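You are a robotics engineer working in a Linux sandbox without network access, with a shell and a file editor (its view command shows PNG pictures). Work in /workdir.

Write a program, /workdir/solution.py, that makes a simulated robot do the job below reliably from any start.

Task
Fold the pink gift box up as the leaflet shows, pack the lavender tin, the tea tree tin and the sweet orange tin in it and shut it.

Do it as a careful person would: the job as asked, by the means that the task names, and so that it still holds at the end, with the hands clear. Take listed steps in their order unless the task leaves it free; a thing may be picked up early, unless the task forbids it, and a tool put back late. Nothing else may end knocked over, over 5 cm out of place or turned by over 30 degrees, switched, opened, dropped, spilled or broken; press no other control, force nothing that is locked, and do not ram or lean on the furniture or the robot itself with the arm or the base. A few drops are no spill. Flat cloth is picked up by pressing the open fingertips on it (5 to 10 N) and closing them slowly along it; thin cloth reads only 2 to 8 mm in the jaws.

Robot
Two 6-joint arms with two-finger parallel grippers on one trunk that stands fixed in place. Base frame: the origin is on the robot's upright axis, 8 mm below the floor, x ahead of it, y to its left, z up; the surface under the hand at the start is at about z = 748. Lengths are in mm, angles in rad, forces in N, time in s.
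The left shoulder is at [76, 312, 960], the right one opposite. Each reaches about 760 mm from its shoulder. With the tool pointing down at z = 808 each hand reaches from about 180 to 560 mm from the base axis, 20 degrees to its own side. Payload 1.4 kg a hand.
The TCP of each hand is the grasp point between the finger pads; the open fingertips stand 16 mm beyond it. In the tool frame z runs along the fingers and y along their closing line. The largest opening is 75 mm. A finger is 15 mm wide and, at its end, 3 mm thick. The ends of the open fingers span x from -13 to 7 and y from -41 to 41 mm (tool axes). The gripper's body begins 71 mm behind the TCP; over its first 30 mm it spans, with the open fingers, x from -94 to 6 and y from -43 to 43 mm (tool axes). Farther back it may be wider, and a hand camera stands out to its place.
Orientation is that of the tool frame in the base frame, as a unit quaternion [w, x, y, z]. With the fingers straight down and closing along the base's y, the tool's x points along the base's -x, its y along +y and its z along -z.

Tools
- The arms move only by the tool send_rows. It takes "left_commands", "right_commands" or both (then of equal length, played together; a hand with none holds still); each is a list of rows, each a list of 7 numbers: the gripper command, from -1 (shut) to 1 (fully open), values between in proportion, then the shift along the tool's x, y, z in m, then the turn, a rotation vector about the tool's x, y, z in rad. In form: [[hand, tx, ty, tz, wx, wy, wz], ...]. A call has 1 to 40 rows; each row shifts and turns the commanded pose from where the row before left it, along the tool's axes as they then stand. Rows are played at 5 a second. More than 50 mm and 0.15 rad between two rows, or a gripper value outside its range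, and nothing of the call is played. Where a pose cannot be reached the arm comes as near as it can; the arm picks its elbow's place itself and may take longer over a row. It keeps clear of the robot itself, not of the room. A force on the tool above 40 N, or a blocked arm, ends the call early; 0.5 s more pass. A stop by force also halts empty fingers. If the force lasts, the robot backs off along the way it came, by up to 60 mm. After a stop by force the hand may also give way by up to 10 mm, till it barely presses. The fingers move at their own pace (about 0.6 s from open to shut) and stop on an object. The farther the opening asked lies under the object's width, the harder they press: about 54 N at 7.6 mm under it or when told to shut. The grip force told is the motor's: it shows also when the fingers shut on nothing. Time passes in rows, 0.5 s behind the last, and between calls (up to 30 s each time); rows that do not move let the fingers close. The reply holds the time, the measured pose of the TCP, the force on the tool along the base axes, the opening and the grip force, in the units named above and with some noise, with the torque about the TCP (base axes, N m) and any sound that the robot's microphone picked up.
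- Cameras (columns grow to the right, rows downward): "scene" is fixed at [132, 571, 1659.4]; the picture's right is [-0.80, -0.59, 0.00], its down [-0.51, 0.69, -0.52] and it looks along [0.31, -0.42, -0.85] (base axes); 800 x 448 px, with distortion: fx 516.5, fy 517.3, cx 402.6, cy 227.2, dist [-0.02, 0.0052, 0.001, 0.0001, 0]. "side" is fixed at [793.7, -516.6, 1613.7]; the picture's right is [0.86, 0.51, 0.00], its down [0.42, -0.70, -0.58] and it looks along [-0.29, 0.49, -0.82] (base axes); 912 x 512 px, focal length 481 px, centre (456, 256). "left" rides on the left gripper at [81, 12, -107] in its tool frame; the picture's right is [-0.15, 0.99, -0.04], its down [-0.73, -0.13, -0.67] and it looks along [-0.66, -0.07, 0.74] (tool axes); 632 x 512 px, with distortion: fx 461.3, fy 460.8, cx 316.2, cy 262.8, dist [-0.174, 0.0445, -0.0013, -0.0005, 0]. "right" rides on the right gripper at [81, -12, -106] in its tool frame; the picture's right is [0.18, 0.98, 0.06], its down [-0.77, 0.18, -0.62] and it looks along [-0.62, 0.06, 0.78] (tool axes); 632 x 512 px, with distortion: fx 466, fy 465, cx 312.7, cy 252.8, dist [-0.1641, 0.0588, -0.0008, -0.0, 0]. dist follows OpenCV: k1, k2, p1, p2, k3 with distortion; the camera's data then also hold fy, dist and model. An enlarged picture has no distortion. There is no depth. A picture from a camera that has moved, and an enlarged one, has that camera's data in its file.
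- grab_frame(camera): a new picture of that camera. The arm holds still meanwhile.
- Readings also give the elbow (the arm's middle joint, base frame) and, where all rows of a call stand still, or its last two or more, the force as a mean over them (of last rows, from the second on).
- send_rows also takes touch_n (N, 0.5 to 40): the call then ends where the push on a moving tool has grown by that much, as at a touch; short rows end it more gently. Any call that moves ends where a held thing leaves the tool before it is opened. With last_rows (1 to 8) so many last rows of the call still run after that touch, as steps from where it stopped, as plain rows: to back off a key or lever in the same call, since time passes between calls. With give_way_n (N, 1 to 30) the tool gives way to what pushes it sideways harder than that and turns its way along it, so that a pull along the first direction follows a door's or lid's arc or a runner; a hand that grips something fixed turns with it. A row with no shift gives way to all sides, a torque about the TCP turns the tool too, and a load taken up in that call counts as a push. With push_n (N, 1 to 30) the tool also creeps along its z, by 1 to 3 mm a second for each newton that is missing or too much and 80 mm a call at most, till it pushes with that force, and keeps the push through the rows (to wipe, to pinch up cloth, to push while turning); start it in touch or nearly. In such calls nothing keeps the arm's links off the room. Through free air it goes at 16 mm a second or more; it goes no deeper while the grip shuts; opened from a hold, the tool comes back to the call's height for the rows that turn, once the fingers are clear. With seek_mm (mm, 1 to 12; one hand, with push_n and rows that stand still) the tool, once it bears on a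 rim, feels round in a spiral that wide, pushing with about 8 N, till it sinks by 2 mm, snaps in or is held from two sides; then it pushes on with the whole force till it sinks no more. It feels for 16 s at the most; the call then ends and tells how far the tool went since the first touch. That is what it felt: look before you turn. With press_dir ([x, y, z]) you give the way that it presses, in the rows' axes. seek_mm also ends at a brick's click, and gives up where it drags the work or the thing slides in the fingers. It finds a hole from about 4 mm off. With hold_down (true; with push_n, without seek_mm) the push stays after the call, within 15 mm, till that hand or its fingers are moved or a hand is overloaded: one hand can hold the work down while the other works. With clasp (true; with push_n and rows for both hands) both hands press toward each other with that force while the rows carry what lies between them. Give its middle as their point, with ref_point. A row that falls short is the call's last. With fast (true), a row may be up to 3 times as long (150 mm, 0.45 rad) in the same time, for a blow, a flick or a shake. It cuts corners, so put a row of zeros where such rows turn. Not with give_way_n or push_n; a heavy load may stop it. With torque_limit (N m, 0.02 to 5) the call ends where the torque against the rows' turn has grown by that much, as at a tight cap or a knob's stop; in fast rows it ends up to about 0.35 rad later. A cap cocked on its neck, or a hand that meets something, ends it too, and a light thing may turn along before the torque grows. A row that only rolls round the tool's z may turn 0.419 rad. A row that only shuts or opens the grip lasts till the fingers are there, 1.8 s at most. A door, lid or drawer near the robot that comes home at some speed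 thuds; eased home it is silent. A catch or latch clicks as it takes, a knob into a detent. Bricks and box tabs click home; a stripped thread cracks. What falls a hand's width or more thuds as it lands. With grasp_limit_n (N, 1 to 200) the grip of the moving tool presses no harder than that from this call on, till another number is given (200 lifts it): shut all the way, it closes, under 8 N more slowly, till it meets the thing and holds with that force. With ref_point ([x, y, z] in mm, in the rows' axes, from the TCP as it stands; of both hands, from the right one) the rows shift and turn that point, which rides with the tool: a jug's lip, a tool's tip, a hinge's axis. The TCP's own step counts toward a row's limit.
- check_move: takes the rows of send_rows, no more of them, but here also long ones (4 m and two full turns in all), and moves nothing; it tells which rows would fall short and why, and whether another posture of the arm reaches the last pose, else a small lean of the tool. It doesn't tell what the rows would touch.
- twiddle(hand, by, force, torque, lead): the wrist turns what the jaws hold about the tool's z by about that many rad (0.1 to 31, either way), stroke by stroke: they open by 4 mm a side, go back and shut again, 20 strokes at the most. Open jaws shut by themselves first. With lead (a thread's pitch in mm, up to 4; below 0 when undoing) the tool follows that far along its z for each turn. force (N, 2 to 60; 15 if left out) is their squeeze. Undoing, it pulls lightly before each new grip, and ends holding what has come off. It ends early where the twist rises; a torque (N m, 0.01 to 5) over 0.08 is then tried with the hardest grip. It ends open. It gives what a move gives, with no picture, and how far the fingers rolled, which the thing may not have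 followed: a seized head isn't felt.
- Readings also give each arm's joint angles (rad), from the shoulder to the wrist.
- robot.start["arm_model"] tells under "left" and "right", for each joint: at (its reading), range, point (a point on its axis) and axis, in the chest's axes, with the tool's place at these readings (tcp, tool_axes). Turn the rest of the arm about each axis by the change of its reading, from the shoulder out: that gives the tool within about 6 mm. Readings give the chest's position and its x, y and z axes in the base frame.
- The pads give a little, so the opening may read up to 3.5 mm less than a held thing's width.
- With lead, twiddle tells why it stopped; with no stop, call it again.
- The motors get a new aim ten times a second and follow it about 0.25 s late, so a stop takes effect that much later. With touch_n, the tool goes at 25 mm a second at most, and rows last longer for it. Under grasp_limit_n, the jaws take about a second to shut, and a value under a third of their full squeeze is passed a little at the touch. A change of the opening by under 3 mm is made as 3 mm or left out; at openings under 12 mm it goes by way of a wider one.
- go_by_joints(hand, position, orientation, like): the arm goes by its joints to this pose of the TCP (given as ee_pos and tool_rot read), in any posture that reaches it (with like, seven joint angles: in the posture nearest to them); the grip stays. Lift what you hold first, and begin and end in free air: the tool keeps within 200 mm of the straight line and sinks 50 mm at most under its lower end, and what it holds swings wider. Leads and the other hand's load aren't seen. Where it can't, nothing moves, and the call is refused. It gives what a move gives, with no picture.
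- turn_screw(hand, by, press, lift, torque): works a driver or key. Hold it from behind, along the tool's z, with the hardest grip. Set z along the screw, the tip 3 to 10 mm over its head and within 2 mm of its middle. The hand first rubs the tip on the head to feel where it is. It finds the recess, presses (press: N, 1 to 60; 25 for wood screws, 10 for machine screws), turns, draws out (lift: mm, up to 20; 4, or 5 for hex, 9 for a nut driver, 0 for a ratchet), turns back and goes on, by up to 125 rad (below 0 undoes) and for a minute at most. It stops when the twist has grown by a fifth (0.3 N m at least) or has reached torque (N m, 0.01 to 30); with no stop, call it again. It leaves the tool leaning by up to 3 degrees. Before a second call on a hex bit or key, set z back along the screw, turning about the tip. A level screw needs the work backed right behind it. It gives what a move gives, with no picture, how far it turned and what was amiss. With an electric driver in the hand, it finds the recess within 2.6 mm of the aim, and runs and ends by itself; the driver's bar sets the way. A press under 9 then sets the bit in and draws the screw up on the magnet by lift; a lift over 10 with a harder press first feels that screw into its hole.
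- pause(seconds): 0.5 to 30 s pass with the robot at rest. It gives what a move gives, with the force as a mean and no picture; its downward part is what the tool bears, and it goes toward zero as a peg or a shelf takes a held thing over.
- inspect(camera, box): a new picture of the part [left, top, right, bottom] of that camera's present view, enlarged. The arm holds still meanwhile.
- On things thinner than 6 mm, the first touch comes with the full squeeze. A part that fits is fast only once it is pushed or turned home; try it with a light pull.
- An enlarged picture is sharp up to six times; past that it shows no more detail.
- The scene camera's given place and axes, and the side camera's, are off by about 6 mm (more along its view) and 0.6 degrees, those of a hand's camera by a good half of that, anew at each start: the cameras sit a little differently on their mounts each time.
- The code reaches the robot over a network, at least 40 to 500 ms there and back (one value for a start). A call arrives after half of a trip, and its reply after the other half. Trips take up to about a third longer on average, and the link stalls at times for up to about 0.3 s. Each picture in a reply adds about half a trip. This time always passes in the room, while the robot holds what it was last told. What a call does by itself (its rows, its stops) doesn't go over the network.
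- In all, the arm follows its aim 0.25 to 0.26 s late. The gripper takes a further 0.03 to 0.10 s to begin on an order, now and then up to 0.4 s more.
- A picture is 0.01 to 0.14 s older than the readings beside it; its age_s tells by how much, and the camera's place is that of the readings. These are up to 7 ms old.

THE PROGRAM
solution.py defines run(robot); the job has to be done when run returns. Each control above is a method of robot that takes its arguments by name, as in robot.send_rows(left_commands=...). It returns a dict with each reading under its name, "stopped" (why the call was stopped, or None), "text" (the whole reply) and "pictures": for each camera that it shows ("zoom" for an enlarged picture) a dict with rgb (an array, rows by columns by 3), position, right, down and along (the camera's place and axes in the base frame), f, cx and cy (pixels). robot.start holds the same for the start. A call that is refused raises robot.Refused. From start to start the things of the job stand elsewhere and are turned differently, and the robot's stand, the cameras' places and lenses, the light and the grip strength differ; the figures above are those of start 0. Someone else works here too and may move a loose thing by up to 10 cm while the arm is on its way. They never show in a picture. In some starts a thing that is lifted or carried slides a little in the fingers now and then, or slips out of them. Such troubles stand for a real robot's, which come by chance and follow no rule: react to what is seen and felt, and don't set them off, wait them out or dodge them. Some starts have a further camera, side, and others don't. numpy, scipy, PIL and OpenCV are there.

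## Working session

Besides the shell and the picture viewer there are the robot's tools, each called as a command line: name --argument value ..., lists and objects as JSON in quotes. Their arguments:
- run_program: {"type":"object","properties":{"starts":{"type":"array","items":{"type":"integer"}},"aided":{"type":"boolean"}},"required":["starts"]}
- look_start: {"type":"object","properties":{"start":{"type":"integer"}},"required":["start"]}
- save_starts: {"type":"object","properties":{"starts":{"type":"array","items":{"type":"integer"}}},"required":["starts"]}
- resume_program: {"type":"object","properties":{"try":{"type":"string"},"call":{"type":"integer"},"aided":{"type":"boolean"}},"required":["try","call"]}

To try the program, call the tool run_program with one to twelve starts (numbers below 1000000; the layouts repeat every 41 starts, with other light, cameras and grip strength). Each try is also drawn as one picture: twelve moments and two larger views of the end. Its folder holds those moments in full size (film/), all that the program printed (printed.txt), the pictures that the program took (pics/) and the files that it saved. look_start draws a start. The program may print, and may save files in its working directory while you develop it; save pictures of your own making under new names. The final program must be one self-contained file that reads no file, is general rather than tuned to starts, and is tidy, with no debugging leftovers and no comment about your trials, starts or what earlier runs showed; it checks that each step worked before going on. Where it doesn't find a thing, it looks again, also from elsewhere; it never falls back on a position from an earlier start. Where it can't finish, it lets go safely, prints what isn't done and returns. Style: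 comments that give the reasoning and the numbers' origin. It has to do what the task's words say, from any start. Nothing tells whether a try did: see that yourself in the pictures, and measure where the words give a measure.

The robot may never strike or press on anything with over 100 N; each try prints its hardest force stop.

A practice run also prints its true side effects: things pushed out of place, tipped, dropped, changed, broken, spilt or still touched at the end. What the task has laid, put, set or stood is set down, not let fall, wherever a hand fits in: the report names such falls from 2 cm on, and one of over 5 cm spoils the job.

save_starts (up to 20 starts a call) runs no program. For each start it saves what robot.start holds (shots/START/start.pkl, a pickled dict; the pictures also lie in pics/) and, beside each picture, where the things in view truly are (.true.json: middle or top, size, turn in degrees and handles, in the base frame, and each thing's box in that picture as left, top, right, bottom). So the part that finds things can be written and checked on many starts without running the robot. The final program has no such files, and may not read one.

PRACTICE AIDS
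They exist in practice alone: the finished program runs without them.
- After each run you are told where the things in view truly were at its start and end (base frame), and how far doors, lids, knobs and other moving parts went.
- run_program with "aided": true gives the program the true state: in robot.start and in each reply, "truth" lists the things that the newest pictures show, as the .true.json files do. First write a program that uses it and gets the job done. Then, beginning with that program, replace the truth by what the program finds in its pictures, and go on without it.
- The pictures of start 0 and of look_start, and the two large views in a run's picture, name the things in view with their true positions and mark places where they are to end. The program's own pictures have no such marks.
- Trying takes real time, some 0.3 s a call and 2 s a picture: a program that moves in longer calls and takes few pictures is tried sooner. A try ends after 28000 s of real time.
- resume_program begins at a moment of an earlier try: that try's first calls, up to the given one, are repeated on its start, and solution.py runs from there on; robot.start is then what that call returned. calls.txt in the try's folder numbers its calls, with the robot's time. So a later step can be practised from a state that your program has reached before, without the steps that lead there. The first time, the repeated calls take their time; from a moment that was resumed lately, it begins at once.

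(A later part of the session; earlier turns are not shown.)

run_program --starts '[2,7,53,14,17,18,41,44,45,47,56,60]' --aided true

```text
start 2: the program ran to its end; ended at 2006 s after 1312 calls; force stops 0; side effects: none; picture: runs/100_start2/film.png
truly, at the start (base frame, mm): pink gift box middle [484.0, -207.0, 747.0], turned 144.0 degrees; lavender tin middle [386.0, 86.0, 759.0], turned 57.0 degrees; pink gift box inside top [483.0, -208.0, 748.0], turned 144.0 degrees; tea tree tin middle [460.0, 128.0, 759.0], turned -132.0 degrees; sweet orange tin middle [509.0, 187.0, 759.0], turned -95.0 degrees; pink gift box right back ear middle [337.0, -204.0, 747.0], turned to 0.0 degrees (shut 90.0, open 0.0); pink gift box right side middle [387.0, -135.0, 747.0], turned to 0.0 degrees (shut 90.0, open 0.0); pink gift box right lid wing middle [296.0, -278.0, 747.0], turned to 0.0 degrees (shut 90.0, open 0.0); pink gift box right front ear middle [439.0, -65.0, 747.0], turned to -0.0 degrees (shut 90.0, open 0.0); pink gift box back wall middle [434.0, -276.0, 747.0], turned to -0.0 degrees (shut 90.0, open 0.0); pink gift box lid middle [386.0, -341.0, 747.0], turned to -0.0 degrees (shut 90.0, open 0.0); pink gift box front wall middle [535.0, -138.0, 747.0], turned to -0.0 degrees (shut 90.0, open 0.0); pink gift box lid flap middle [341.0, -402.0, 747.0], turned to 0.0 degrees (shut 90.0, open 0.0); pink gift box wall top middle [551.0, -115.0, 747.0], turned to -0.0 degrees (shut 90.0, open 0.0); pink gift box inner wall middle [567.0, -94.0, 747.0], turned to -0.0 degrees (shut 90.0, open 0.0); tin tray middle [441.0, 146.0, 751.0], turned 125.0 degrees
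truly, at the end (base frame, mm): pink gift box middle [384.0, -74.0, 747.0], turned 178.0 degrees; lavender tin middle [440.0, -79.0, 757.0], turned 63.0 degrees; pink gift box inside top [384.0, -75.0, 748.0], turned 178.0 degrees; tea tree tin middle [326.0, -77.0, 757.0], turned -57.0 degrees; sweet orange tin middle [384.0, -77.0, 757.0], turned 20.0 degrees; pink gift box right back ear middle [313.0, -129.0, 771.0], turned to 89.4 degrees (shut 90.0, open 0.0); pink gift box back wall middle [382.0, -136.0, 771.0], turned to 87.4 degrees (shut 90.0, open 0.0); pink gift box left back ear middle [452.0, -135.0, 771.0], turned to 89.4 degrees (shut 90.0, open 0.0); pink gift box lid middle [384.0, -81.0, 795.0], turned to 92.8 degrees (shut 90.0, open 0.0); pink gift box right lid wing middle [292.0, -74.0, 777.0], turned to 89.7 degrees (shut 90.0, open 0.0); tin tray middle [441.0, 146.0, 751.0], turned 125.0 degrees; pink gift box right side middle [288.0, -70.0, 771.0], turned to 89.9 degrees (shut 90.0, open 0.0); pink gift box left lid wing middle [476.0, -82.0, 777.0], turned to 90.9 degrees (shut 90.0, open 0.0); pink gift box left side middle [481.0, -77.0, 771.0], turned to 90.0 degrees (shut 90.0, open 0.0); pink gift box wall top middle [387.0, -15.0, 795.0], turned to 88.8 degrees (shut 90.0, open 0.0); pink gift box lid flap middle [387.0, -23.0, 775.0], turned to 86.8 degrees (shut 90.0, open 0.0)
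truly, parts that move: pink gift box right back ear turns from 90 (shut) to 0 (open) degrees: 0 at the start, -70 to 146.6 on the way, 89.4 at the end; pink gift box right side turns from 90 (shut) to 0 (open) degrees: 0 at the start, 0 to 160.3 on the way, 89.9 at the end; pink gift box right lid wing turns from 90 (shut) to 0 (open) degrees: 0 at the start, 0 to 155.2 on the way, 89.7 at the end; pink gift box right front ear turns from 90 (shut) to 0 (open) degrees: -0 at the start, -69.7 to 147.8 on the way, 89.6 at the end; pink gift box back wall turns from 90 (shut) to 0 (open) degrees: -0 at the start, -1.9 to 90.5 on the way, 87.4 at the end; pink gift box lid turns from 90 (shut) to 0 (open) degrees: -0 at the start, -0.1 to 95.6 on the way, 92.8 at the end; pink gift box front wall turns from 90 (shut) to 0 (open) degrees: -0 at the start, -2.4 to 90.6 on the way, 89.4 at the end; pink gift box lid flap turns from 90 (shut) to 0 (open) degrees: 0 at the start, 0 to 128.4 on the way, 86.8 at the end

start 7: the program ran to its end; ended at 1902 s after 1230 calls; force stops 0; side effects: none; picture: runs/100_start7/film.png
truly, at the start (base frame, mm): pink gift box middle [390.0, -213.0, 739.0], turned 180.0 degrees; lavender tin middle [417.0, 137.0, 751.0], turned 120.0 degrees; pink gift box inside top [390.0, -215.0, 740.0], turned 180.0 degrees; tea tree tin middle [481.0, 30.0, 751.0], turned -178.0 degrees; sweet orange tin middle [365.0, 187.0, 751.0], turned -170.0 degrees; tin tray middle [421.0, 112.0, 743.0], turned -135.0 degrees; pink gift box right front ear middle [270.0, -125.0, 739.0], turned to -0.0 degrees (shut 90.0, open 0.0); pink gift box right side middle [270.0, -212.0, 739.0], turned to 0.0 degrees (shut 90.0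, open 0.0); pink gift box front wall middle [391.0, -127.0, 739.0], turned to -0.0 degrees (shut 90.0, open 0.0); pink gift box inner wall middle [391.0, -73.0, 739.0], turned to -0.0 degrees (shut 90.0, open 0.0); pink gift box wall top middle [391.0, -100.0, 739.0], turned to -0.0 degrees (shut 90.0, open 0.0); pink gift box right back ear middle [269.0, -297.0, 739.0], turned to 0.0 degrees (shut 90.0, open 0.0); pink gift box back wall middle [390.0, -299.0, 739.0], turned to -0.0 degrees (shut 90.0, open 0.0); pink gift box left front ear middle [511.0, -127.0, 739.0], turned to -0.0 degrees (shut 90.0, open 0.0); pink gift box left side middle [511.0, -214.0, 739.0], turned to 0.0 degrees (shut 90.0, open 0.0); pink gift box right lid wing middle [279.0, -381.0, 739.0], turned to 0.0 degrees (shut 90.0, open 0.0)
truly, at the end (base frame, mm): pink gift box middle [387.0, -130.0, 739.0], turned 178.0 degrees; lavender tin middle [446.0, -137.0, 749.0], turned 77.0 degrees; pink gift box inside top [387.0, -132.0, 740.0], turned 178.0 degrees; tea tree tin middle [328.0, -131.0, 749.0], turned -99.0 degrees; sweet orange tin middle [388.0, -134.0, 749.0], turned 159.0 degrees; pink gift box right back ear middle [315.0, -186.0, 763.0], turned to 89.4 degrees (shut 90.0, open 0.0); pink gift box back wall middle [385.0, -193.0, 763.0], turned to 87.2 degrees (shut 90.0, open 0.0); pink gift box lid middle [387.0, -137.0, 788.0], turned to 91.1 degrees (shut 90.0, open 0.0); pink gift box left back ear middle [455.0, -191.0, 763.0], turned to 89.4 degrees (shut 90.0, open 0.0); pink gift box right lid wing middle [295.0, -131.0, 771.0], turned to 89.5 degrees (shut 90.0, open 0.0); pink gift box right side middle [290.0, -127.0, 763.0], turned to 90.0 degrees (shut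 90.0, open 0.0); pink gift box left lid wing middle [479.0, -137.0, 771.0], turned to 90.3 degrees (shut 90.0, open 0.0); pink gift box left side middle [484.0, -134.0, 763.0], turned to 89.4 degrees (shut 90.0, open 0.0); pink gift box wall top middle [389.0, -72.0, 787.0], turned to 88.9 degrees (shut 90.0, open 0.0); pink gift box lid flap middle [389.0, -80.0, 770.0], turned to 88.3 degrees (shut 90.0, open 0.0); pink gift box right front ear middle [322.0, -69.0, 763.0], turned to 89.6 degrees (shut 90.0, open 0.0)
truly, parts that move: pink gift box right front ear turns from 90 (shut) to 0 (open) degrees: -0 at the start, -37.5 to 137.9 on the way, 89.6 at the end; pink gift box right side turns from 90 (shut) to 0 (open) degrees: 0 at the start, 0 to 151.1 on the way, 90 at the end; pink gift box front wall turns from 90 (shut) to 0 (open) degrees: -0 at the start, -2.5 to 91.1 on the way, 89.4 at the end; pink gift box inner wall turns from 90 (shut) to 0 (open) degrees: -0 at the start, -0 to 110.8 on the way, 90.2 at the end; pink gift box wall top turns from 90 (shut) to 0 (open) degrees: -0 at the start, -0 to 98.1 on the way, 88.9 at the end; pink gift box right back ear turns from 90 (shut) to 0 (open) degrees: 0 at the start, -38 to 138.6 on the way, 89.4 at the end; pink gift box back wall turns from 90 (shut) to 0 (open) degrees: -0 at the start, -0.3 to 90.5 on the way, 87.2 at the end; pink gift box left front ear turns from 90 (shut) to 0 (open) degrees: -0 at the start, -59.8 to 140.4 on the way, 89.6 at the end

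start 53: the program ran to its end; ended at 2561 s after 1626 calls; force stops 0; side effects: none; picture: runs/100_start53/film.png
truly, at the start (base frame, mm): pink gift box middle [459.0, -233.0, 751.0], turned 139.0 degrees; lavender tin middle [624.0, 131.0, 763.0], turned -148.0 degrees; pink gift box inside top [458.0, -234.0, 753.0], turned 139.0 degrees; tea tree tin middle [581.0, 211.0, 763.0], turned -50.0 degrees; sweet orange tin middle [628.0, 29.0, 763.0], turned 45.0 degrees; pink gift box right back ear middle [312.0, -219.0, 751.0], turned to 0.0 degrees (shut 90.0, open 0.0); pink gift box right side middle [368.0, -154.0, 751.0], turned to 0.0 degrees (shut 90.0, open 0.0); pink gift box right lid wing middle [266.0, -289.0, 751.0], turned to 0.0 degrees (shut 90.0, open 0.0); pink gift box back wall middle [403.0, -298.0, 751.0], turned to -0.0 degrees (shut 90.0, open 0.0); pink gift box lid middle [351.0, -359.0, 751.0], turned to -0.0 degrees (shut 90.0, open 0.0); pink gift box right front ear middle [425.0, -88.0, 751.0], turned to -0.0 degrees (shut 90.0, open 0.0); pink gift box front wall middle [515.0, -168.0, 751.0], turned to -0.0 degrees (shut 90.0, open 0.0); pink gift box lid flap middle [301.0, -416.0, 751.0], turned to 0.0 degrees (shut 90.0, open 0.0); pink gift box wall top middle [533.0, -147.0, 751.0], turned to -0.0 degrees (shut 90.0, open 0.0); pink gift box left back ear middle [495.0, -376.0, 751.0], turned to 0.0 degrees (shut 90.0, open 0.0); pink gift box inner wall middle [550.0, -127.0, 751.0], turned to -0.0 degrees (shut 90.0, open 0.0)
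truly, at the end (base frame, mm): pink gift box middle [375.0, -122.0, 751.0], turned 173.0 degrees; lavender tin middle [429.0, -130.0, 761.0], turned 94.0 degrees; pink gift box inside top [375.0, -124.0, 753.0], turned 173.0 degrees; tea tree tin middle [317.0, -119.0, 761.0], turned 163.0 degrees; sweet orange tin middle [374.0, -126.0, 761.0], turned 76.0 degrees; pink gift box back wall middle [368.0, -184.0, 775.0], turned to 87.2 degrees (shut 90.0, open 0.0); pink gift box right back ear middle [299.0, -171.0, 775.0], turned to 89.4 degrees (shut 90.0, open 0.0); pink gift box left back ear middle [437.0, -189.0, 775.0], turned to 89.4 degrees (shut 90.0, open 0.0); pink gift box lid middle [375.0, -129.0, 801.0], turned to 91.4 degrees (shut 90.0, open 0.0); pink gift box right lid wing middle [284.0, -115.0, 783.0], turned to 90.9 degrees (shut 90.0, open 0.0); pink gift box right side middle [280.0, -110.0, 775.0], turned to 89.8 degrees (shut 90.0, open 0.0); pink gift box left lid wing middle [466.0, -137.0, 783.0], turned to 91.1 degrees (shut 90.0, open 0.0); pink gift box left side middle [471.0, -134.0, 775.0], turned to 89.8 degrees (shut 90.0, open 0.0); pink gift box wall top middle [383.0, -64.0, 800.0], turned to 86.2 degrees (shut 90.0, open 0.0); pink gift box lid flap middle [382.0, -72.0, 782.0], turned to 88.1 degrees (shut 90.0, open 0.0); pink gift box inner wall middle [382.0, -68.0, 776.0], turned to 93.0 degrees (shut 90.0, open 0.0)
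truly, parts that move: pink gift box right back ear turns from 90 (shut) to 0 (open) degrees: 0 at the start, -37.3 to 137.5 on the way, 89.4 at the end; pink gift box right side turns from 90 (shut) to 0 (open) degrees: 0 at the start, 0 to 150.9 on the way, 89.8 at the end; pink gift box right lid wing turns from 90 (shut) to 0 (open) degrees: 0 at the start, 0 to 156.4 on the way, 90.9 at the end; pink gift box back wall turns from 90 (shut) to 0 (open) degrees: -0 at the start, -4.6 to 90.6 on the way, 87.2 at the end; pink gift box lid turns from 90 (shut) to 0 (open) degrees: -0 at the start, -0.1 to 91.8 on the way, 91.4 at the end; pink gift box right front ear turns from 90 (shut) to 0 (open) degrees: -0 at the start, -36.9 to 147.6 on the way, 89.6 at the end; pink gift box front wall turns from 90 (shut) to 0 (open) degrees: -0 at the start, -2.7 to 90.7 on the way, 89.4 at the end; pink gift box lid flap turns from 90 (shut) to 0 (open) degrees: 0 at the start, 0 to 125.7 on the way, 88.1 at the end
Backing off: the left hand has met something
Backing off: the left fingers have closed on nothing
Backing off: stopped in row 13 (left hand): the held thing left the tool; the commanded pose is now the measured one
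Backing off: the lavender tin is not where it was
Backing off: the lavender tin is not where it was

start 14: the program ran to its end; ended at 1998 s after 1264 calls; force stops 0; side effects: none; picture: runs/100_start14/film.png
truly, at the start (base frame, mm): pink gift box middle [466.0, -81.0, 748.0], turned 174.0 degrees; lavender tin middle [451.0, 225.0, 760.0], turned 103.0 degrees; pink gift box inside top [466.0, -83.0, 750.0], turned 174.0 degrees; tea tree tin middle [495.0, 178.0, 760.0], turned 8.0 degrees; sweet orange tin middle [377.0, 261.0, 760.0], turned 35.0 degrees; tin tray middle [447.0, 236.0, 752.0], turned -128.0 degrees; pink gift box right side middle [346.0, -69.0, 748.0], turned to 0.0 degrees (shut 90.0, open 0.0); pink gift box right front ear middle [354.0, 18.0, 748.0], turned to -0.0 degrees (shut 90.0, open 0.0); pink gift box right back ear middle [337.0, -154.0, 748.0], turned to 0.0 degrees (shut 90.0, open 0.0); pink gift box inner wall middle [479.0, 58.0, 748.0], turned to -0.0 degrees (shut 90.0, open 0.0); pink gift box wall top middle [477.0, 32.0, 748.0], turned to -0.0 degrees (shut 90.0, open 0.0); pink gift box front wall middle [474.0, 4.0, 748.0], turned to -0.0 degrees (shut 90.0, open 0.0); pink gift box right lid wing middle [340.0, -239.0, 748.0], turned to 0.0 degrees (shut 90.0, open 0.0); pink gift box back wall middle [457.0, -166.0, 748.0], turned to -0.0 degrees (shut 90.0, open 0.0); pink gift box lid middle [449.0, -247.0, 748.0], turned to -0.0 degrees (shut 90.0, open 0.0); pink gift box left front ear middle [594.0, -6.0, 748.0], turned to -0.0 degrees (shut 90.0, open 0.0)
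truly, at the end (base frame, mm): pink gift box middle [406.0, -77.0, 748.0], turned 178.0 degrees; lavender tin middle [468.0, -83.0, 758.0], turned -45.0 degrees; pink gift box inside top [406.0, -79.0, 750.0], turned 178.0 degrees; tea tree tin middle [349.0, -80.0, 758.0], turned 121.0 degrees; sweet orange tin middle [409.0, -83.0, 758.0], turned -125.0 degrees; tin tray middle [447.0, 235.0, 752.0], turned -128.0 degrees; pink gift box right back ear middle [335.0, -133.0, 772.0], turned to 89.4 degrees (shut 90.0, open 0.0); pink gift box back wall middle [404.0, -140.0, 772.0], turned to 87.2 degrees (shut 90.0, open 0.0); pink gift box left back ear middle [474.0, -138.0, 772.0], turned to 89.4 degrees (shut 90.0, open 0.0); pink gift box lid middle [406.0, -84.0, 798.0], turned to 91.2 degrees (shut 90.0, open 0.0); pink gift box right lid wing middle [314.0, -78.0, 780.0], turned to 88.8 degrees (shut 90.0, open 0.0); pink gift box right side middle [310.0, -74.0, 772.0], turned to 89.9 degrees (shut 90.0, open 0.0); pink gift box left lid wing middle [498.0, -84.0, 780.0], turned to 90.3 degrees (shut 90.0, open 0.0); pink gift box left side middle [503.0, -80.0, 772.0], turned to 89.4 degrees (shut 90.0, open 0.0); pink gift box wall top middle [408.0, -19.0, 796.0], turned to 90.2 degrees (shut 90.0, open 0.0); pink gift box lid flap middle [408.0, -27.0, 780.0], turned to 88.2 degrees (shut 90.0, open 0.0)
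truly, parts that move: pink gift box right side turns from 90 (shut) to 0 (open) degrees: 0 at the start, 0 to 151.2 on the way, 89.9 at the end; pink gift box right front ear turns from 90 (shut) to 0 (open) degrees: -0 at the start, -37.7 to 138.4 on the way, 89.6 at the end; pink gift box right back ear turns from 90 (shut) to 0 (open) degrees: 0 at the start, -38.2 to 138.1 on the way, 89.4 at the end; pink gift box inner wall turns from 90 (shut) to 0 (open) degrees: -0 at the start, -0 to 109.6 on the way, 89 at the end; pink gift box wall top turns from 90 (shut) to 0 (open) degrees: -0 at the start, -0 to 97.4 on the way, 90.2 at the end; pink gift box front wall turns from 90 (shut) to 0 (open) degrees: -0 at the start, -2.9 to 90.6 on the way, 89.4 at the end; pink gift box right lid wing turns from 90 (shut) to 0 (open) degrees: 0 at the start, 0 to 153.7 on the way, 88.8 at the end; pink gift box back wall turns from 90 (shut) to 0 (open) degrees: -0 at the start, -0.3 to 90.6 on the way, 87.2 at the end

start 17: the program ran to its end; ended at 3138 s after 1551 calls; force stops 0; side effects: none; picture: runs/100_start17/film.png
truly, at the start (base frame, mm): pink gift box middle [326.0, -320.0, 746.0], turned 171.0 degrees; lavender tin middle [373.0, 65.0, 758.0], turned 163.0 degrees; pink gift box inside top [325.0, -321.0, 748.0], turned 171.0 degrees; tea tree tin middle [367.0, 0.0, 758.0], turned -166.0 degrees; sweet orange tin middle [325.0, -93.0, 758.0], turned 43.0 degrees; tin tray middle [357.0, 8.0, 750.0], turned -14.0 degrees; pink gift box back wall middle [312.0, -404.0, 746.0], turned to -0.0 degrees (shut 90.0, open 0.0); pink gift box right side middle [207.0, -300.0, 746.0], turned to 0.0 degrees (shut 90.0, open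 0.0); pink gift box right back ear middle [193.0, -384.0, 746.0], turned to 0.0 degrees (shut 90.0, open 0.0); pink gift box front wall middle [340.0, -235.0, 746.0], turned to -0.0 degrees (shut 90.0, open 0.0); pink gift box right front ear middle [221.0, -214.0, 746.0], turned to -0.0 degrees (shut 90.0, open 0.0); pink gift box wall top middle [344.0, -208.0, 746.0], turned to -0.0 degrees (shut 90.0, open 0.0); pink gift box lid middle [299.0, -484.0, 746.0], turned to -0.0 degrees (shut 90.0, open 0.0); pink gift box left side middle [445.0, -339.0, 746.0], turned to 0.0 degrees (shut 90.0, open 0.0); pink gift box inner wall middle [348.0, -182.0, 746.0], turned to -0.0 degrees (shut 90.0, open 0.0); pink gift box right lid wing middle [190.0, -469.0, 746.0], turned to 0.0 degrees (shut 90.0, open 0.0)
truly, at the end (base frame, mm): pink gift box middle [389.0, -229.0, 746.0], turned 167.0 degrees; lavender tin middle [445.0, -247.0, 756.0], turned 103.0 degrees; pink gift box inside top [388.0, -231.0, 748.0], turned 167.0 degrees; tea tree tin middle [335.0, -223.0, 756.0], turned -123.0 degrees; sweet orange tin middle [391.0, -236.0, 756.0], turned -18.0 degrees; pink gift box right back ear middle [308.0, -270.0, 770.0], turned to 89.4 degrees (shut 90.0, open 0.0); pink gift box back wall middle [375.0, -290.0, 771.0], turned to 87.2 degrees (shut 90.0, open 0.0); pink gift box lid middle [387.0, -236.0, 797.0], turned to 90.6 degrees (shut 90.0, open 0.0); pink gift box left back ear middle [443.0, -302.0, 770.0], turned to 89.4 degrees (shut 90.0, open 0.0); pink gift box right lid wing middle [298.0, -212.0, 779.0], turned to 89.6 degrees (shut 90.0, open 0.0); pink gift box right side middle [295.0, -207.0, 771.0], turned to 90.1 degrees (shut 90.0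, open 0.0); pink gift box left lid wing middle [478.0, -254.0, 779.0], turned to 88.8 degrees (shut 90.0, open 0.0); pink gift box wall top middle [402.0, -172.0, 795.0], turned to 88.2 degrees (shut 90.0, open 0.0); pink gift box lid flap middle [400.0, -180.0, 779.0], turned to 88.7 degrees (shut 90.0, open 0.0); pink gift box left side middle [483.0, -251.0, 771.0], turned to 90.3 degrees (shut 90.0, open 0.0); pink gift box inner wall middle [401.0, -176.0, 771.0], turned to 90.9 degrees (shut 90.0, open 0.0)
truly, parts that move: pink gift box back wall turns from 90 (shut) to 0 (open) degrees: -0 at the start, -0.4 to 90.6 on the way, 87.2 at the end; pink gift box right side turns from 90 (shut) to 0 (open) degrees: 0 at the start, 0 to 158.4 on the way, 90.1 at the end; pink gift box right back ear turns from 90 (shut) to 0 (open) degrees: 0 at the start, -62.9 to 139.8 on the way, 89.4 at the end; pink gift box front wall turns from 90 (shut) to 0 (open) degrees: -0 at the start, -3.7 to 90.9 on the way, 89.4 at the end; pink gift box right front ear turns from 90 (shut) to 0 (open) degrees: -0 at the start, -62.6 to 139.1 on the way, 89.6 at the end; pink gift box wall top turns from 90 (shut) to 0 (open) degrees: -0 at the start, -0.1 to 98.1 on the way, 88.2 at the end; pink gift box lid turns from 90 (shut) to 0 (open) degrees: -0 at the start, -0.2 to 91.1 on the way, 90.6 at the end; pink gift box left side turns from 90 (shut) to 0 (open) degrees: 0 at the start, 0 to 153.2 on the way, 90.3 at the end
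Backing off: the hands have no room for that

start 18: the program ran to its end; ended at 2356 s after 1308 calls; force stops 0; side effects: none; picture: runs/100_start18/film.png
truly, at the start (base frame, mm): pink gift box middle [495.0, -85.0, 742.0], turned -155.0 degrees; lavender tin middle [440.0, 213.0, 754.0], turned -11.0 degrees; pink gift box inside top [496.0, -87.0, 743.0], turned -155.0 degrees; tea tree tin middle [414.0, 400.0, 754.0], turned -140.0 degrees; sweet orange tin middle [423.0, 280.0, 754.0], turned -51.0 degrees; tin tray middle [436.0, 301.0, 746.0], turned -164.0 degrees; pink gift box right front ear middle [349.0, -56.0, 742.0], turned to -0.0 degrees (shut 90.0, open 0.0); pink gift box right side middle [385.0, -136.0, 742.0], turned to 0.0 degrees (shut 90.0, open 0.0); pink gift box wall top middle [448.0, 18.0, 742.0], turned to -0.0 degrees (shut 90.0, open 0.0); pink gift box front wall middle [459.0, -7.0, 742.0], turned to -0.0 degrees (shut 90.0, open 0.0); pink gift box inner wall middle [436.0, 42.0, 742.0], turned to -0.0 degrees (shut 90.0, open 0.0); pink gift box right back ear middle [421.0, -213.0, 742.0], turned to 0.0 degrees (shut 90.0, open 0.0); box leaflet middle [684.0, 363.0, 873.0], turned -94.0 degrees; pink gift box back wall middle [531.0, -163.0, 742.0], turned to -0.0 degrees (shut 90.0, open 0.0); pink gift box right lid wing middle [466.0, -284.0, 742.0], turned to 0.0 degrees (shut 90.0, open 0.0); pink gift box left front ear middle [568.0, 45.0, 742.0], turned to -0.0 degrees (shut 90.0, open 0.0)
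truly, at the end (base frame, mm): pink gift box middle [395.0, -123.0, 742.0], turned 178.0 degrees; lavender tin middle [440.0, 213.0, 754.0], turned -11.0 degrees; pink gift box inside top [395.0, -125.0, 743.0], turned 178.0 degrees; tea tree tin middle [414.0, 400.0, 754.0], turned -140.0 degrees; sweet orange tin middle [423.0, 280.0, 754.0], turned -51.0 degrees; pink gift box lid flap middle [386.0, -344.0, 796.0], turned to 73.0 degrees (shut 90.0, open 0.0); pink gift box right lid wing middle [296.0, -282.0, 782.0], turned to 88.9 degrees (shut 90.0, open 0.0); pink gift box lid middle [388.0, -287.0, 765.0], turned to -1.1 degrees (shut 90.0, open 0.0); pink gift box left lid wing middle [481.0, -289.0, 782.0], turned to 89.4 degrees (shut 90.0, open 0.0); tin tray middle [436.0, 301.0, 746.0], turned -164.0 degrees; pink gift box right back ear middle [323.0, -181.0, 766.0], turned to 85.9 degrees (shut 90.0, open 0.0); pink gift box back wall middle [391.0, -208.0, 747.0], turned to 13.1 degrees (shut 90.0, open 0.0); pink gift box left back ear middle [462.0, -186.0, 766.0], turned to 85.9 degrees (shut 90.0, open 0.0); pink gift box right side middle [298.0, -119.0, 766.0], turned to 89.2 degrees (shut 90.0, open 0.0); pink gift box wall top middle [397.0, -65.0, 790.0], turned to 83.1 degrees (shut 90.0, open 0.0); pink gift box left side middle [492.0, -127.0, 766.0], turned to 89.1 degrees (shut 90.0, open 0.0)
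truly, parts that move: pink gift box right front ear turns from 90 (shut) to 0 (open) degrees: -0 at the start, -31.2 to 139.1 on the way, 89.6 at the end; pink gift box right side turns from 90 (shut) to 0 (open) degrees: 0 at the start, 0 to 149.4 on the way, 89.2 at the end; pink gift box wall top turns from 90 (shut) to 0 (open) degrees: -0 at the start, -0.1 to 98.9 on the way, 83.1 at the end; pink gift box front wall turns from 90 (shut) to 0 (open) degrees: -0 at the start, -2.9 to 90.7 on the way, 89.4 at the end; pink gift box inner wall turns from 90 (shut) to 0 (open) degrees: -0 at the start, -0 to 108.8 on the way, 96 at the end; pink gift box right back ear turns from 90 (shut) to 0 (open) degrees: 0 at the start, -31.7 to 138.8 on the way, 85.9 at the end; pink gift box back wall turns from 90 (shut) to 0 (open) degrees: -0 at the start, -0.3 to 31.1 on the way, 13.1 at the end; pink gift box right lid wing turns from 90 (shut) to 0 (open) degrees: 0 at the start, 0 to 154.2 on the way, 88.9 at the end
Backing off: the hands have no room for that
Backing off: the hands have no room for that
Backing off: the hands have no room for that
Backing off: the hands have no room for that
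Backing off: 4 tries did not do it
Backing off: the hands have no room for that
Backing off: the hands have no room for that
Backing off: the hands have no room for that
Backing off: the hands have no room for that
Backing off: 4 tries did not do it
Backing off: the hands have no room for that
Backing off: the hands have no room for that
Backing off: the hands have no room for that
Backing off: the hands have no room for that
Backing off: 4 tries did not do it

start 41: the program ran to its end; ended at 2290 s after 1309 calls; force stops 0; side effects: none; picture: runs/100_start41/film.png
truly, at the start (base frame, mm): pink gift box middle [417.0, -132.0, 750.0], turned -137.0 degrees; lavender tin middle [503.0, 106.0, 762.0], turned -173.0 degrees; pink gift box inside top [418.0, -133.0, 752.0], turned -137.0 degrees; tea tree tin middle [528.0, 195.0, 762.0], turned -112.0 degrees; sweet orange tin middle [489.0, 283.0, 762.0], turned -107.0 degrees; pink gift box right front ear middle [269.0, -150.0, 750.0], turned to -0.0 degrees (shut 90.0, open 0.0); pink gift box right side middle [328.0, -214.0, 750.0], turned to 0.0 degrees (shut 90.0, open 0.0); pink gift box front wall middle [358.0, -69.0, 750.0], turned to -0.0 degrees (shut 90.0, open 0.0); pink gift box wall top middle [340.0, -49.0, 750.0], turned to -0.0 degrees (shut 90.0, open 0.0); pink gift box inner wall middle [321.0, -30.0, 750.0], turned to -0.0 degrees (shut 90.0, open 0.0); pink gift box right back ear middle [387.0, -276.0, 750.0], turned to 0.0 degrees (shut 90.0, open 0.0); pink gift box back wall middle [475.0, -195.0, 750.0], turned to -0.0 degrees (shut 90.0, open 0.0); pink gift box left front ear middle [445.0, 14.0, 750.0], turned to -0.0 degrees (shut 90.0, open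 0.0); pink gift box left side middle [505.0, -50.0, 750.0], turned to 0.0 degrees (shut 90.0, open 0.0); pink gift box right lid wing middle [452.0, -330.0, 750.0], turned to 0.0 degrees (shut 90.0, open 0.0); pink gift box lid middle [530.0, -254.0, 750.0], turned to -0.0 degrees (shut 90.0, open 0.0)
truly, at the end (base frame, mm): pink gift box middle [386.0, -43.0, 750.0], turned 177.0 degrees; lavender tin middle [443.0, -47.0, 760.0], turned 154.0 degrees; pink gift box inside top [386.0, -44.0, 752.0], turned 177.0 degrees; sweet orange tin middle [388.0, -44.0, 760.0], turned -152.0 degrees; pink gift box right back ear middle [314.0, -98.0, 774.0], turned to 89.4 degrees (shut 90.0, open 0.0); pink gift box back wall middle [384.0, -105.0, 774.0], turned to 87.4 degrees (shut 90.0, open 0.0); tin tray middle [514.0, 210.0, 754.0], turned -174.0 degrees; pink gift box left back ear middle [453.0, -104.0, 775.0], turned to 89.4 degrees (shut 90.0, open 0.0); pink gift box lid middle [386.0, -50.0, 798.0], turned to 92.9 degrees (shut 90.0, open 0.0); pink gift box right lid wing middle [294.0, -43.0, 780.0], turned to 89.0 degrees (shut 90.0, open 0.0); pink gift box right side middle [290.0, -38.0, 774.0], turned to 90.1 degrees (shut 90.0, open 0.0); pink gift box left lid wing middle [479.0, -51.0, 780.0], turned to 87.9 degrees (shut 90.0, open 0.0); pink gift box wall top middle [389.0, 16.0, 798.0], turned to 88.9 degrees (shut 90.0, open 0.0); pink gift box right front ear middle [322.0, 19.0, 774.0], turned to 89.6 degrees (shut 90.0, open 0.0); pink gift box left side middle [483.0, -47.0, 774.0], turned to 89.4 degrees (shut 90.0, open 0.0); pink gift box front wall middle [389.0, 19.0, 774.0], turned to 89.4 degrees (shut 90.0, open 0.0)
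truly, parts that move: pink gift box right front ear turns from 90 (shut) to 0 (open) degrees: -0 at the start, -36.2 to 147.8 on the way, 89.6 at the end; pink gift box right side turns from 90 (shut) to 0 (open) degrees: 0 at the start, 0 to 150.6 on the way, 90.1 at the end; pink gift box front wall turns from 90 (shut) to 0 (open) degrees: -0 at the start, -3.3 to 90.9 on the way, 89.4 at the end; pink gift box wall top turns from 90 (shut) to 0 (open) degrees: -0 at the start, -0.1 to 98.8 on the way, 88.9 at the end; pink gift box inner wall turns from 90 (shut) to 0 (open) degrees: -0 at the start, -0 to 110.2 on the way, 90.2 at the end; pink gift box right back ear turns from 90 (shut) to 0 (open) degrees: 0 at the start, -36.6 to 137.3 on the way, 89.4 at the end; pink gift box back wall turns from 90 (shut) to 0 (open) degrees: -0 at the start, -1.5 to 90.5 on the way, 87.4 at the end; pink gift box left front ear turns from 90 (shut) to 0 (open) degrees: -0 at the start, -19.9 to 157.1 on the way, 89.6 at the end

start 44: the program ran to its end; ended at 2115 s after 1346 calls; force stops 0; side effects: none; picture: runs/100_start44/film.png
truly, at the start (base frame, mm): pink gift box middle [377.0, -166.0, 739.0], turned 171.0 degrees; lavender tin middle [368.0, 188.0, 751.0], turned 4.0 degrees; pink gift box inside top [376.0, -168.0, 740.0], turned 171.0 degrees; tea tree tin middle [371.0, 263.0, 751.0], turned -170.0 degrees; sweet orange tin middle [359.0, 119.0, 751.0], turned 153.0 degrees; tin tray middle [370.0, 193.0, 743.0], turned -16.0 degrees; pink gift box right side middle [258.0, -147.0, 739.0], turned to 0.0 degrees (shut 90.0, open 0.0); pink gift box right front ear middle [272.0, -61.0, 739.0], turned to -0.0 degrees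 (shut 90.0, open 0.0); pink gift box front wall middle [390.0, -81.0, 739.0], turned to -0.0 degrees (shut 90.0, open 0.0); pink gift box wall top middle [395.0, -54.0, 739.0], turned to -0.0 degrees (shut 90.0, open 0.0); pink gift box inner wall middle [399.0, -28.0, 739.0], turned to -0.0 degrees (shut 90.0, open 0.0); pink gift box right back ear middle [244.0, -231.0, 739.0], turned to 0.0 degrees (shut 90.0, open 0.0); pink gift box back wall middle [363.0, -251.0, 739.0], turned to -0.0 degrees (shut 90.0, open 0.0); pink gift box left side middle [496.0, -185.0, 739.0], turned to 0.0 degrees (shut 90.0, open 0.0); pink gift box left front ear middle [510.0, -99.0, 739.0], turned to -0.0 degrees (shut 90.0, open 0.0); pink gift box right lid wing middle [241.0, -315.0, 739.0], turned to 0.0 degrees (shut 90.0, open 0.0)
truly, at the end (base frame, mm): pink gift box middle [388.0, -106.0, 739.0], turned 177.0 degrees; lavender tin middle [447.0, -116.0, 749.0], turned -45.0 degrees; pink gift box inside top [388.0, -108.0, 740.0], turned 177.0 degrees; tea tree tin middle [331.0, -108.0, 749.0], turned -115.0 degrees; sweet orange tin middle [389.0, -110.0, 749.0], turned 133.0 degrees; tin tray middle [370.0, 193.0, 743.0], turned -16.0 degrees; pink gift box right back ear middle [316.0, -161.0, 763.0], turned to 89.4 degrees (shut 90.0, open 0.0); pink gift box back wall middle [385.0, -169.0, 763.0], turned to 87.2 degrees (shut 90.0, open 0.0); pink gift box left back ear middle [455.0, -167.0, 763.0], turned to 89.4 degrees (shut 90.0, open 0.0); pink gift box lid middle [388.0, -113.0, 788.0], turned to 91.4 degrees (shut 90.0, open 0.0); pink gift box right lid wing middle [296.0, -106.0, 771.0], turned to 88.6 degrees (shut 90.0, open 0.0); pink gift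 box right side middle [292.0, -102.0, 763.0], turned to 90.1 degrees (shut 90.0, open 0.0); pink gift box left lid wing middle [480.0, -114.0, 771.0], turned to 87.8 degrees (shut 90.0, open 0.0); pink gift box left side middle [485.0, -110.0, 763.0], turned to 89.9 degrees (shut 90.0, open 0.0); pink gift box wall top middle [391.0, -47.0, 787.0], turned to 86.0 degrees (shut 90.0, open 0.0); pink gift box lid flap middle [390.0, -56.0, 770.0], turned to 88.0 degrees (shut 90.0, open 0.0)
truly, parts that move: pink gift box right side turns from 90 (shut) to 0 (open) degrees: 0 at the start, 0 to 152.3 on the way, 90.1 at the end; pink gift box right front ear turns from 90 (shut) to 0 (open) degrees: -0 at the start, -41.8 to 137.6 on the way, 89.6 at the end; pink gift box front wall turns from 90 (shut) to 0 (open) degrees: -0 at the start, -2.5 to 90.9 on the way, 89.4 at the end; pink gift box wall top turns from 90 (shut) to 0 (open) degrees: -0 at the start, -0.1 to 98.4 on the way, 86 at the end; pink gift box inner wall turns from 90 (shut) to 0 (open) degrees: -0 at the start, -0 to 109.5 on the way, 93.2 at the end; pink gift box right back ear turns from 90 (shut) to 0 (open) degrees: 0 at the start, -42.2 to 137 on the way, 89.4 at the end; pink gift box back wall turns from 90 (shut) to 0 (open) degrees: -0 at the start, -0.3 to 90.6 on the way, 87.2 at the end; pink gift box left side turns from 90 (shut) to 0 (open) degrees: 0 at the start, 0 to 152.3 on the way, 89.9 at the end

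start 45: the program ran to its end; ended at 2061 s after 1260 calls; force stops 0; side effects: none; picture: runs/100_start45/film.png
truly, at the start (base frame, mm): pink gift box middle [441.0, 113.0, 734.0], turned -155.0 degrees; lavender tin middle [506.0, 437.0, 746.0], turned -20.0 degrees; pink gift box inside top [442.0, 112.0, 736.0], turned -155.0 degrees; tea tree tin middle [351.0, 356.0, 746.0], turned -77.0 degrees; sweet orange tin middle [410.0, 424.0, 746.0], turned -13.0 degrees; pink gift box right side middle [332.0, 61.0, 734.0], turned to 0.0 degrees (shut 90.0, open 0.0); tin tray middle [417.0, 399.0, 738.0], turned -63.0 degrees; pink gift box right front ear middle [295.0, 140.0, 734.0], turned to -0.0 degrees (shut 90.0, open 0.0); pink gift box right back ear middle [369.0, -15.0, 734.0], turned to 0.0 degrees (shut 90.0, open 0.0); pink gift box inner wall middle [381.0, 240.0, 734.0], turned to -0.0 degrees (shut 90.0, open 0.0); pink gift box wall top middle [392.0, 215.0, 734.0], turned to -0.0 degrees (shut 90.0, open 0.0); pink gift box front wall middle [404.0, 191.0, 734.0], turned to -0.0 degrees (shut 90.0, open 0.0); pink gift box right lid wing middle [415.0, -86.0, 734.0], turned to 0.0 degrees (shut 90.0, open 0.0); pink gift box back wall middle [478.0, 36.0, 734.0], turned to -0.0 degrees (shut 90.0, open 0.0); pink gift box left front ear middle [512.0, 244.0, 734.0], turned to -0.0 degrees (shut 90.0, open 0.0); pink gift box lid middle [513.0, -37.0, 734.0], turned to -0.0 degrees (shut 90.0, open 0.0)
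truly, at the end (base frame, mm): pink gift box middle [403.0, -28.0, 734.0], turned 170.0 degrees; lavender tin middle [458.0, -42.0, 744.0], turned 57.0 degrees; pink gift box inside top [403.0, -29.0, 736.0], turned 170.0 degrees; tea tree tin middle [343.0, -21.0, 744.0], turned -1.0 degrees; sweet orange tin middle [401.0, -33.0, 744.0], turned 59.0 degrees; tin tray middle [417.0, 399.0, 738.0], turned -63.0 degrees; pink gift box back wall middle [392.0, -89.0, 758.0], turned to 87.2 degrees (shut 90.0, open 0.0); pink gift box right back ear middle [324.0, -73.0, 758.0], turned to 89.4 degrees (shut 90.0, open 0.0); pink gift box left back ear middle [461.0, -98.0, 758.0], turned to 89.4 degrees (shut 90.0, open 0.0); pink gift box right front ear middle [347.0, 42.0, 758.0], turned to 89.6 degrees (shut 90.0, open 0.0); pink gift box lid middle [402.0, -35.0, 784.0], turned to 90.9 degrees (shut 90.0, open 0.0); pink gift box wall top middle [413.0, 30.0, 782.0], turned to 87.1 degrees (shut 90.0, open 0.0); pink gift box right lid wing middle [312.0, -15.0, 767.0], turned to 91.0 degrees (shut 90.0, open 0.0); pink gift box front wall middle [414.0, 33.0, 758.0], turned to 89.4 degrees (shut 90.0, open 0.0); pink gift box lid flap middle [412.0, 22.0, 766.0], turned to 88.4 degrees (shut 90.0, open 0.0); pink gift box inner wall middle [413.0, 26.0, 759.0], turned to 92.0 degrees (shut 90.0, open 0.0)
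truly, parts that move: pink gift box right side turns from 90 (shut) to 0 (open) degrees: 0 at the start, 0 to 155.4 on the way, 90 at the end; pink gift box right front ear turns from 90 (shut) to 0 (open) degrees: -0 at the start, -52.2 to 137.2 on the way, 89.6 at the end; pink gift box right back ear turns from 90 (shut) to 0 (open) degrees: 0 at the start, -52.6 to 157.4 on the way, 89.4 at the end; pink gift box inner wall turns from 90 (shut) to 0 (open) degrees: -0 at the start, -0 to 109.8 on the way, 92 at the end; pink gift box wall top turns from 90 (shut) to 0 (open) degrees: -0 at the start, -0.1 to 97.5 on the way, 87.1 at the end; pink gift box front wall turns from 90 (shut) to 0 (open) degrees: -0 at the start, -2.6 to 90.6 on the way, 89.4 at the end; pink gift box right lid wing turns from 90 (shut) to 0 (open) degrees: 0 at the start, 0 to 156.5 on the way, 91 at the end; pink gift box back wall turns from 90 (shut) to 0 (open) degrees: -0 at the start, -1.2 to 90.5 on the way, 87.2 at the end

start 47: the program ran to its end; ended at 1959 s after 1263 calls; force stops 0; side effects: none; picture: runs/100_start47/film.png
truly, at the start (base frame, mm): pink gift box middle [455.0, -95.0, 738.0], turned 168.0 degrees; lavender tin middle [520.0, 312.0, 750.0], turned 10.0 degrees; pink gift box inside top [454.0, -97.0, 740.0], turned 168.0 degrees; tea tree tin middle [375.0, 191.0, 750.0], turned -99.0 degrees; sweet orange tin middle [433.0, 260.0, 750.0], turned -102.0 degrees; pink gift box right side middle [337.0, -70.0, 738.0], turned to 0.0 degrees (shut 90.0, open 0.0); pink gift box right back ear middle [319.0, -153.0, 738.0], turned to 0.0 degrees (shut 90.0, open 0.0); pink gift box right front ear middle [356.0, 16.0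, 738.0], turned to -0.0 degrees (shut 90.0, open 0.0); pink gift box back wall middle [436.0, -179.0, 738.0], turned to -0.0 degrees (shut 90.0, open 0.0); pink gift box right lid wing middle [312.0, -237.0, 738.0], turned to 0.0 degrees (shut 90.0, open 0.0); pink gift box front wall middle [473.0, -12.0, 738.0], turned to -0.0 degrees (shut 90.0, open 0.0); pink gift box wall top middle [479.0, 15.0, 738.0], turned to -0.0 degrees (shut 90.0, open 0.0); pink gift box lid middle [419.0, -258.0, 738.0], turned to -0.0 degrees (shut 90.0, open 0.0); pink gift box inner wall middle [484.0, 41.0, 738.0], turned to -0.0 degrees (shut 90.0, open 0.0); pink gift box left side middle [573.0, -121.0, 738.0], turned to 0.0 degrees (shut 90.0, open 0.0); pink gift box lid flap middle [403.0, -332.0, 738.0], turned to 0.0 degrees (shut 90.0, open 0.0)
truly, at the end (base frame, mm): pink gift box middle [386.0, -105.0, 738.0], turned 178.0 degrees; lavender tin middle [444.0, -110.0, 748.0], turned 40.0 degrees; pink gift box inside top [386.0, -106.0, 740.0], turned 178.0 degrees; tea tree tin middle [329.0, -106.0, 748.0], turned 29.0 degrees; sweet orange tin middle [388.0, -108.0, 748.0], turned -147.0 degrees; tin tray middle [451.0, 269.0, 742.0], turned 129.0 degrees; pink gift box right back ear middle [315.0, -161.0, 762.0], turned to 89.4 degrees (shut 90.0, open 0.0); pink gift box back wall middle [384.0, -167.0, 763.0], turned to 87.2 degrees (shut 90.0, open 0.0); pink gift box lid middle [386.0, -112.0, 789.0], turned to 90.4 degrees (shut 90.0, open 0.0); pink gift box left back ear middle [454.0, -165.0, 763.0], turned to 89.4 degrees (shut 90.0, open 0.0); pink gift box right lid wing middle [293.0, -105.0, 771.0], turned to 87.8 degrees (shut 90.0, open 0.0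); pink gift box right side middle [289.0, -101.0, 763.0], turned to 89.9 degrees (shut 90.0, open 0.0); pink gift box left lid wing middle [478.0, -112.0, 771.0], turned to 90.4 degrees (shut 90.0, open 0.0); pink gift box left side middle [483.0, -108.0, 763.0], turned to 89.3 degrees (shut 90.0, open 0.0); pink gift box wall top middle [388.0, -46.0, 786.0], turned to 89.3 degrees (shut 90.0, open 0.0); pink gift box lid flap middle [388.0, -54.0, 771.0], turned to 88.8 degrees (shut 90.0, open 0.0)
truly, parts that move: pink gift box right side turns from 90 (shut) to 0 (open) degrees: 0 at the start, 0 to 151.4 on the way, 89.9 at the end; pink gift box right back ear turns from 90 (shut) to 0 (open) degrees: 0 at the start, -39 to 137.5 on the way, 89.4 at the end; pink gift box right front ear turns from 90 (shut) to 0 (open) degrees: -0 at the start, -38.6 to 138.6 on the way, 89.6 at the end; pink gift box back wall turns from 90 (shut) to 0 (open) degrees: -0 at the start, -0.3 to 90.6 on the way, 87.2 at the end; pink gift box right lid wing turns from 90 (shut) to 0 (open) degrees: 0 at the start, 0 to 153.3 on the way, 87.8 at the end; pink gift box front wall turns from 90 (shut) to 0 (open) degrees: -0 at the start, -2.6 to 90.6 on the way, 89.4 at the end; pink gift box wall top turns from 90 (shut) to 0 (open) degrees: -0 at the start, -0 to 97.2 on the way, 89.3 at the end; pink gift box lid turns from 90 (shut) to 0 (open) degrees: -0 at the start, -0.1 to 90.9 on the way, 90.4 at the end
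Backing off: the lavender tin is not where it was

start 56: the program ran to its end; ended at 2506 s after 1328 calls; force stops 0; side effects: none; picture: runs/100_start56/film.png
truly, at the start (base frame, mm): pink gift box middle [422.0, -240.0, 741.0], turned 169.0 degrees; lavender tin middle [606.0, 89.0, 753.0], turned 96.0 degrees; pink gift box inside top [421.0, -241.0, 743.0], turned 169.0 degrees; tea tree tin middle [522.0, 118.0, 753.0], turned 19.0 degrees; sweet orange tin middle [448.0, 97.0, 753.0], turned 0.0 degrees; pink gift box right front ear middle [320.0, -131.0, 741.0], turned to -0.0 degrees (shut 90.0, open 0.0); pink gift box right side middle [303.0, -217.0, 741.0], turned to -0.0 degrees (shut 90.0, open 0.0); pink gift box front wall middle [438.0, -155.0, 741.0], turned to -0.0 degrees (shut 90.0, open 0.0); pink gift box wall top middle [443.0, -128.0, 741.0], turned to -0.0 degrees (shut 90.0, open 0.0); pink gift box inner wall middle [448.0, -102.0, 741.0], turned to -0.0 degrees (shut 90.0, open 0.0); pink gift box right back ear middle [287.0, -301.0, 741.0], turned to 0.0 degrees (shut 90.0, open 0.0); pink gift box back wall middle [406.0, -324.0, 741.0], turned to -0.0 degrees (shut 90.0, open 0.0); tin tray middle [517.0, 99.0, 745.0], turned -89.0 degrees; pink gift box left front ear middle [556.0, -176.0, 741.0], turned to -0.0 degrees (shut 90.0, open 0.0); pink gift box left side middle [540.0, -262.0, 741.0], turned to 0.0 degrees (shut 90.0, open 0.0); pink gift box right lid wing middle [282.0, -385.0, 741.0], turned to 0.0 degrees (shut 90.0, open 0.0)
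truly, at the end (base frame, mm): pink gift box middle [419.0, -73.0, 741.0], turned 170.0 degrees; lavender tin middle [473.0, -88.0, 751.0], turned -70.0 degrees; pink gift box inside top [419.0, -75.0, 743.0], turned 170.0 degrees; tea tree tin middle [365.0, -70.0, 751.0], turned -55.0 degrees; sweet orange tin middle [419.0, -77.0, 751.0], turned 132.0 degrees; pink gift box right back ear middle [341.0, -119.0, 765.0], turned to 89.4 degrees (shut 90.0, open 0.0); pink gift box back wall middle [408.0, -135.0, 765.0], turned to 87.3 degrees (shut 90.0, open 0.0); pink gift box left back ear middle [478.0, -143.0, 765.0], turned to 89.4 degrees (shut 90.0, open 0.0); pink gift box lid middle [418.0, -81.0, 790.0], turned to 91.8 degrees (shut 90.0, open 0.0); pink gift box right lid wing middle [327.0, -62.0, 772.0], turned to 88.6 degrees (shut 90.0, open 0.0); pink gift box right side middle [324.0, -57.0, 765.0], turned to 90.2 degrees (shut 90.0, open 0.0); pink gift box left lid wing middle [509.0, -94.0, 772.0], turned to 88.7 degrees (shut 90.0, open 0.0); pink gift box left side middle [514.0, -90.0, 765.0], turned to 89.3 degrees (shut 90.0, open 0.0); pink gift box wall top middle [429.0, -16.0, 789.0], turned to 87.2 degrees (shut 90.0, open 0.0); pink gift box lid flap middle [428.0, -24.0, 771.0], turned to 87.7 degrees (shut 90.0, open 0.0); tin tray middle [517.0, 99.0, 745.0], turned -89.0 degrees
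truly, parts that move: pink gift box right front ear turns from 90 (shut) to 0 (open) degrees: -0 at the start, -44 to 138.1 on the way, 89.6 at the end; pink gift box right side turns from 90 (shut) to 0 (open) degrees: -0 at the start, -0 to 152.8 on the way, 90.2 at the end; pink gift box front wall turns from 90 (shut) to 0 (open) degrees: -0 at the start, -3.1 to 90.6 on the way, 89.4 at the end; pink gift box wall top turns from 90 (shut) to 0 (open) degrees: -0 at the start, -0.1 to 97.5 on the way, 87.2 at the end; pink gift box inner wall turns from 90 (shut) to 0 (open) degrees: -0 at the start, -0 to 110.3 on the way, 91.9 at the end; pink gift box right back ear turns from 90 (shut) to 0 (open) degrees: 0 at the start, -44.4 to 138.3 on the way, 89.4 at the end; pink gift box back wall turns from 90 (shut) to 0 (open) degrees: -0 at the start, -0.3 to 90.5 on the way, 87.3 at the end; pink gift box left front ear turns from 90 (shut) to 0 (open) degrees: -0 at the start, -27.2 to 148.3 on the way, 89.6 at the end
Backing off: the lavender tin is not where it was

start 60: the program ran to its end; ended at 1958 s after 1251 calls; force stops 0; side effects: none; picture: runs/100_start60/film.png
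truly, at the start (base frame, mm): pink gift box middle [456.0, -67.0, 733.0], turned -179.0 degrees; lavender tin middle [450.0, 378.0, 745.0], turned 107.0 degrees; pink gift box inside top [456.0, -68.0, 734.0], turned -179.0 degrees; tea tree tin middle [557.0, 224.0, 745.0], turned -82.0 degrees; sweet orange tin middle [504.0, 287.0, 745.0], turned 23.0 degrees; pink gift box right side middle [335.0, -68.0, 733.0], turned to 0.0 degrees (shut 90.0, open 0.0); pink gift box right front ear middle [334.0, 20.0, 733.0], turned to -0.0 degrees (shut 90.0, open 0.0); pink gift box right back ear middle [336.0, -153.0, 733.0], turned to 0.0 degrees (shut 90.0, open 0.0); pink gift box right lid wing middle [348.0, -237.0, 733.0], turned to 0.0 degrees (shut 90.0, open 0.0); pink gift box front wall middle [455.0, 19.0, 733.0], turned to -0.0 degrees (shut 90.0, open 0.0); pink gift box wall top middle [455.0, 47.0, 733.0], turned to -0.0 degrees (shut 90.0, open 0.0); pink gift box back wall middle [456.0, -152.0, 733.0], turned to -0.0 degrees (shut 90.0, open 0.0); pink gift box inner wall middle [454.0, 73.0, 733.0], turned to -0.0 degrees (shut 90.0, open 0.0); pink gift box lid middle [457.0, -233.0, 733.0], turned to -0.0 degrees (shut 90.0, open 0.0); pink gift box left side middle [576.0, -66.0, 733.0], turned to 0.0 degrees (shut 90.0, open 0.0); pink gift box left front ear middle [575.0, 22.0, 733.0], turned to -0.0 degrees (shut 90.0, open 0.0)
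truly, at the end (base frame, mm): pink gift box middle [365.0, -74.0, 733.0], turned 178.0 degrees; lavender tin middle [423.0, -79.0, 743.0], turned 110.0 degrees; pink gift box inside top [365.0, -76.0, 734.0], turned 178.0 degrees; tea tree tin middle [307.0, -76.0, 743.0], turned 169.0 degrees; sweet orange tin middle [366.0, -77.0, 743.0], turned 124.0 degrees; tin tray middle [509.0, 306.0, 737.0], turned 30.0 degrees; pink gift box back wall middle [363.0, -137.0, 757.0], turned to 87.3 degrees (shut 90.0, open 0.0); pink gift box right back ear middle [294.0, -130.0, 757.0], turned to 89.4 degrees (shut 90.0, open 0.0); pink gift box left back ear middle [433.0, -135.0, 757.0], turned to 89.4 degrees (shut 90.0, open 0.0); pink gift box lid middle [365.0, -81.0, 782.0], turned to 91.5 degrees (shut 90.0, open 0.0); pink gift box right lid wing middle [273.0, -75.0, 764.0], turned to 89.2 degrees (shut 90.0, open 0.0); pink gift box right side middle [269.0, -71.0, 757.0], turned to 90.1 degrees (shut 90.0, open 0.0); pink gift box left lid wing middle [457.0, -81.0, 764.0], turned to 91.4 degrees (shut 90.0, open 0.0); pink gift box left side middle [462.0, -77.0, 757.0], turned to 90.3 degrees (shut 90.0, open 0.0); pink gift box wall top middle [367.0, -15.0, 781.0], turned to 90.0 degrees (shut 90.0, open 0.0); pink gift box lid flap middle [367.0, -24.0, 763.0], turned to 87.9 degrees (shut 90.0, open 0.0)
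truly, parts that move: pink gift box right side turns from 90 (shut) to 0 (open) degrees: 0 at the start, 0 to 154 on the way, 90.1 at the end; pink gift box right front ear turns from 90 (shut) to 0 (open) degrees: -0 at the start, -47.3 to 137.9 on the way, 89.6 at the end; pink gift box right back ear turns from 90 (shut) to 0 (open) degrees: 0 at the start, -47.6 to 157.1 on the way, 89.4 at the end; pink gift box right lid wing turns from 90 (shut) to 0 (open) degrees: 0 at the start, 0 to 154.3 on the way, 89.2 at the end; pink gift box front wall turns from 90 (shut) to 0 (open) degrees: -0 at the start, -3.1 to 90.9 on the way, 89.4 at the end; pink gift box wall top turns from 90 (shut) to 0 (open) degrees: -0 at the start, -0.1 to 98 on the way, 90 at the end; pink gift box back wall turns from 90 (shut) to 0 (open) degrees: -0 at the start, -2.9 to 90.6 on the way, 87.3 at the end; pink gift box inner wall turns from 90 (shut) to 0 (open) degrees: -0 at the start, -0 to 110.4 on the way, 89.1 at the end
```

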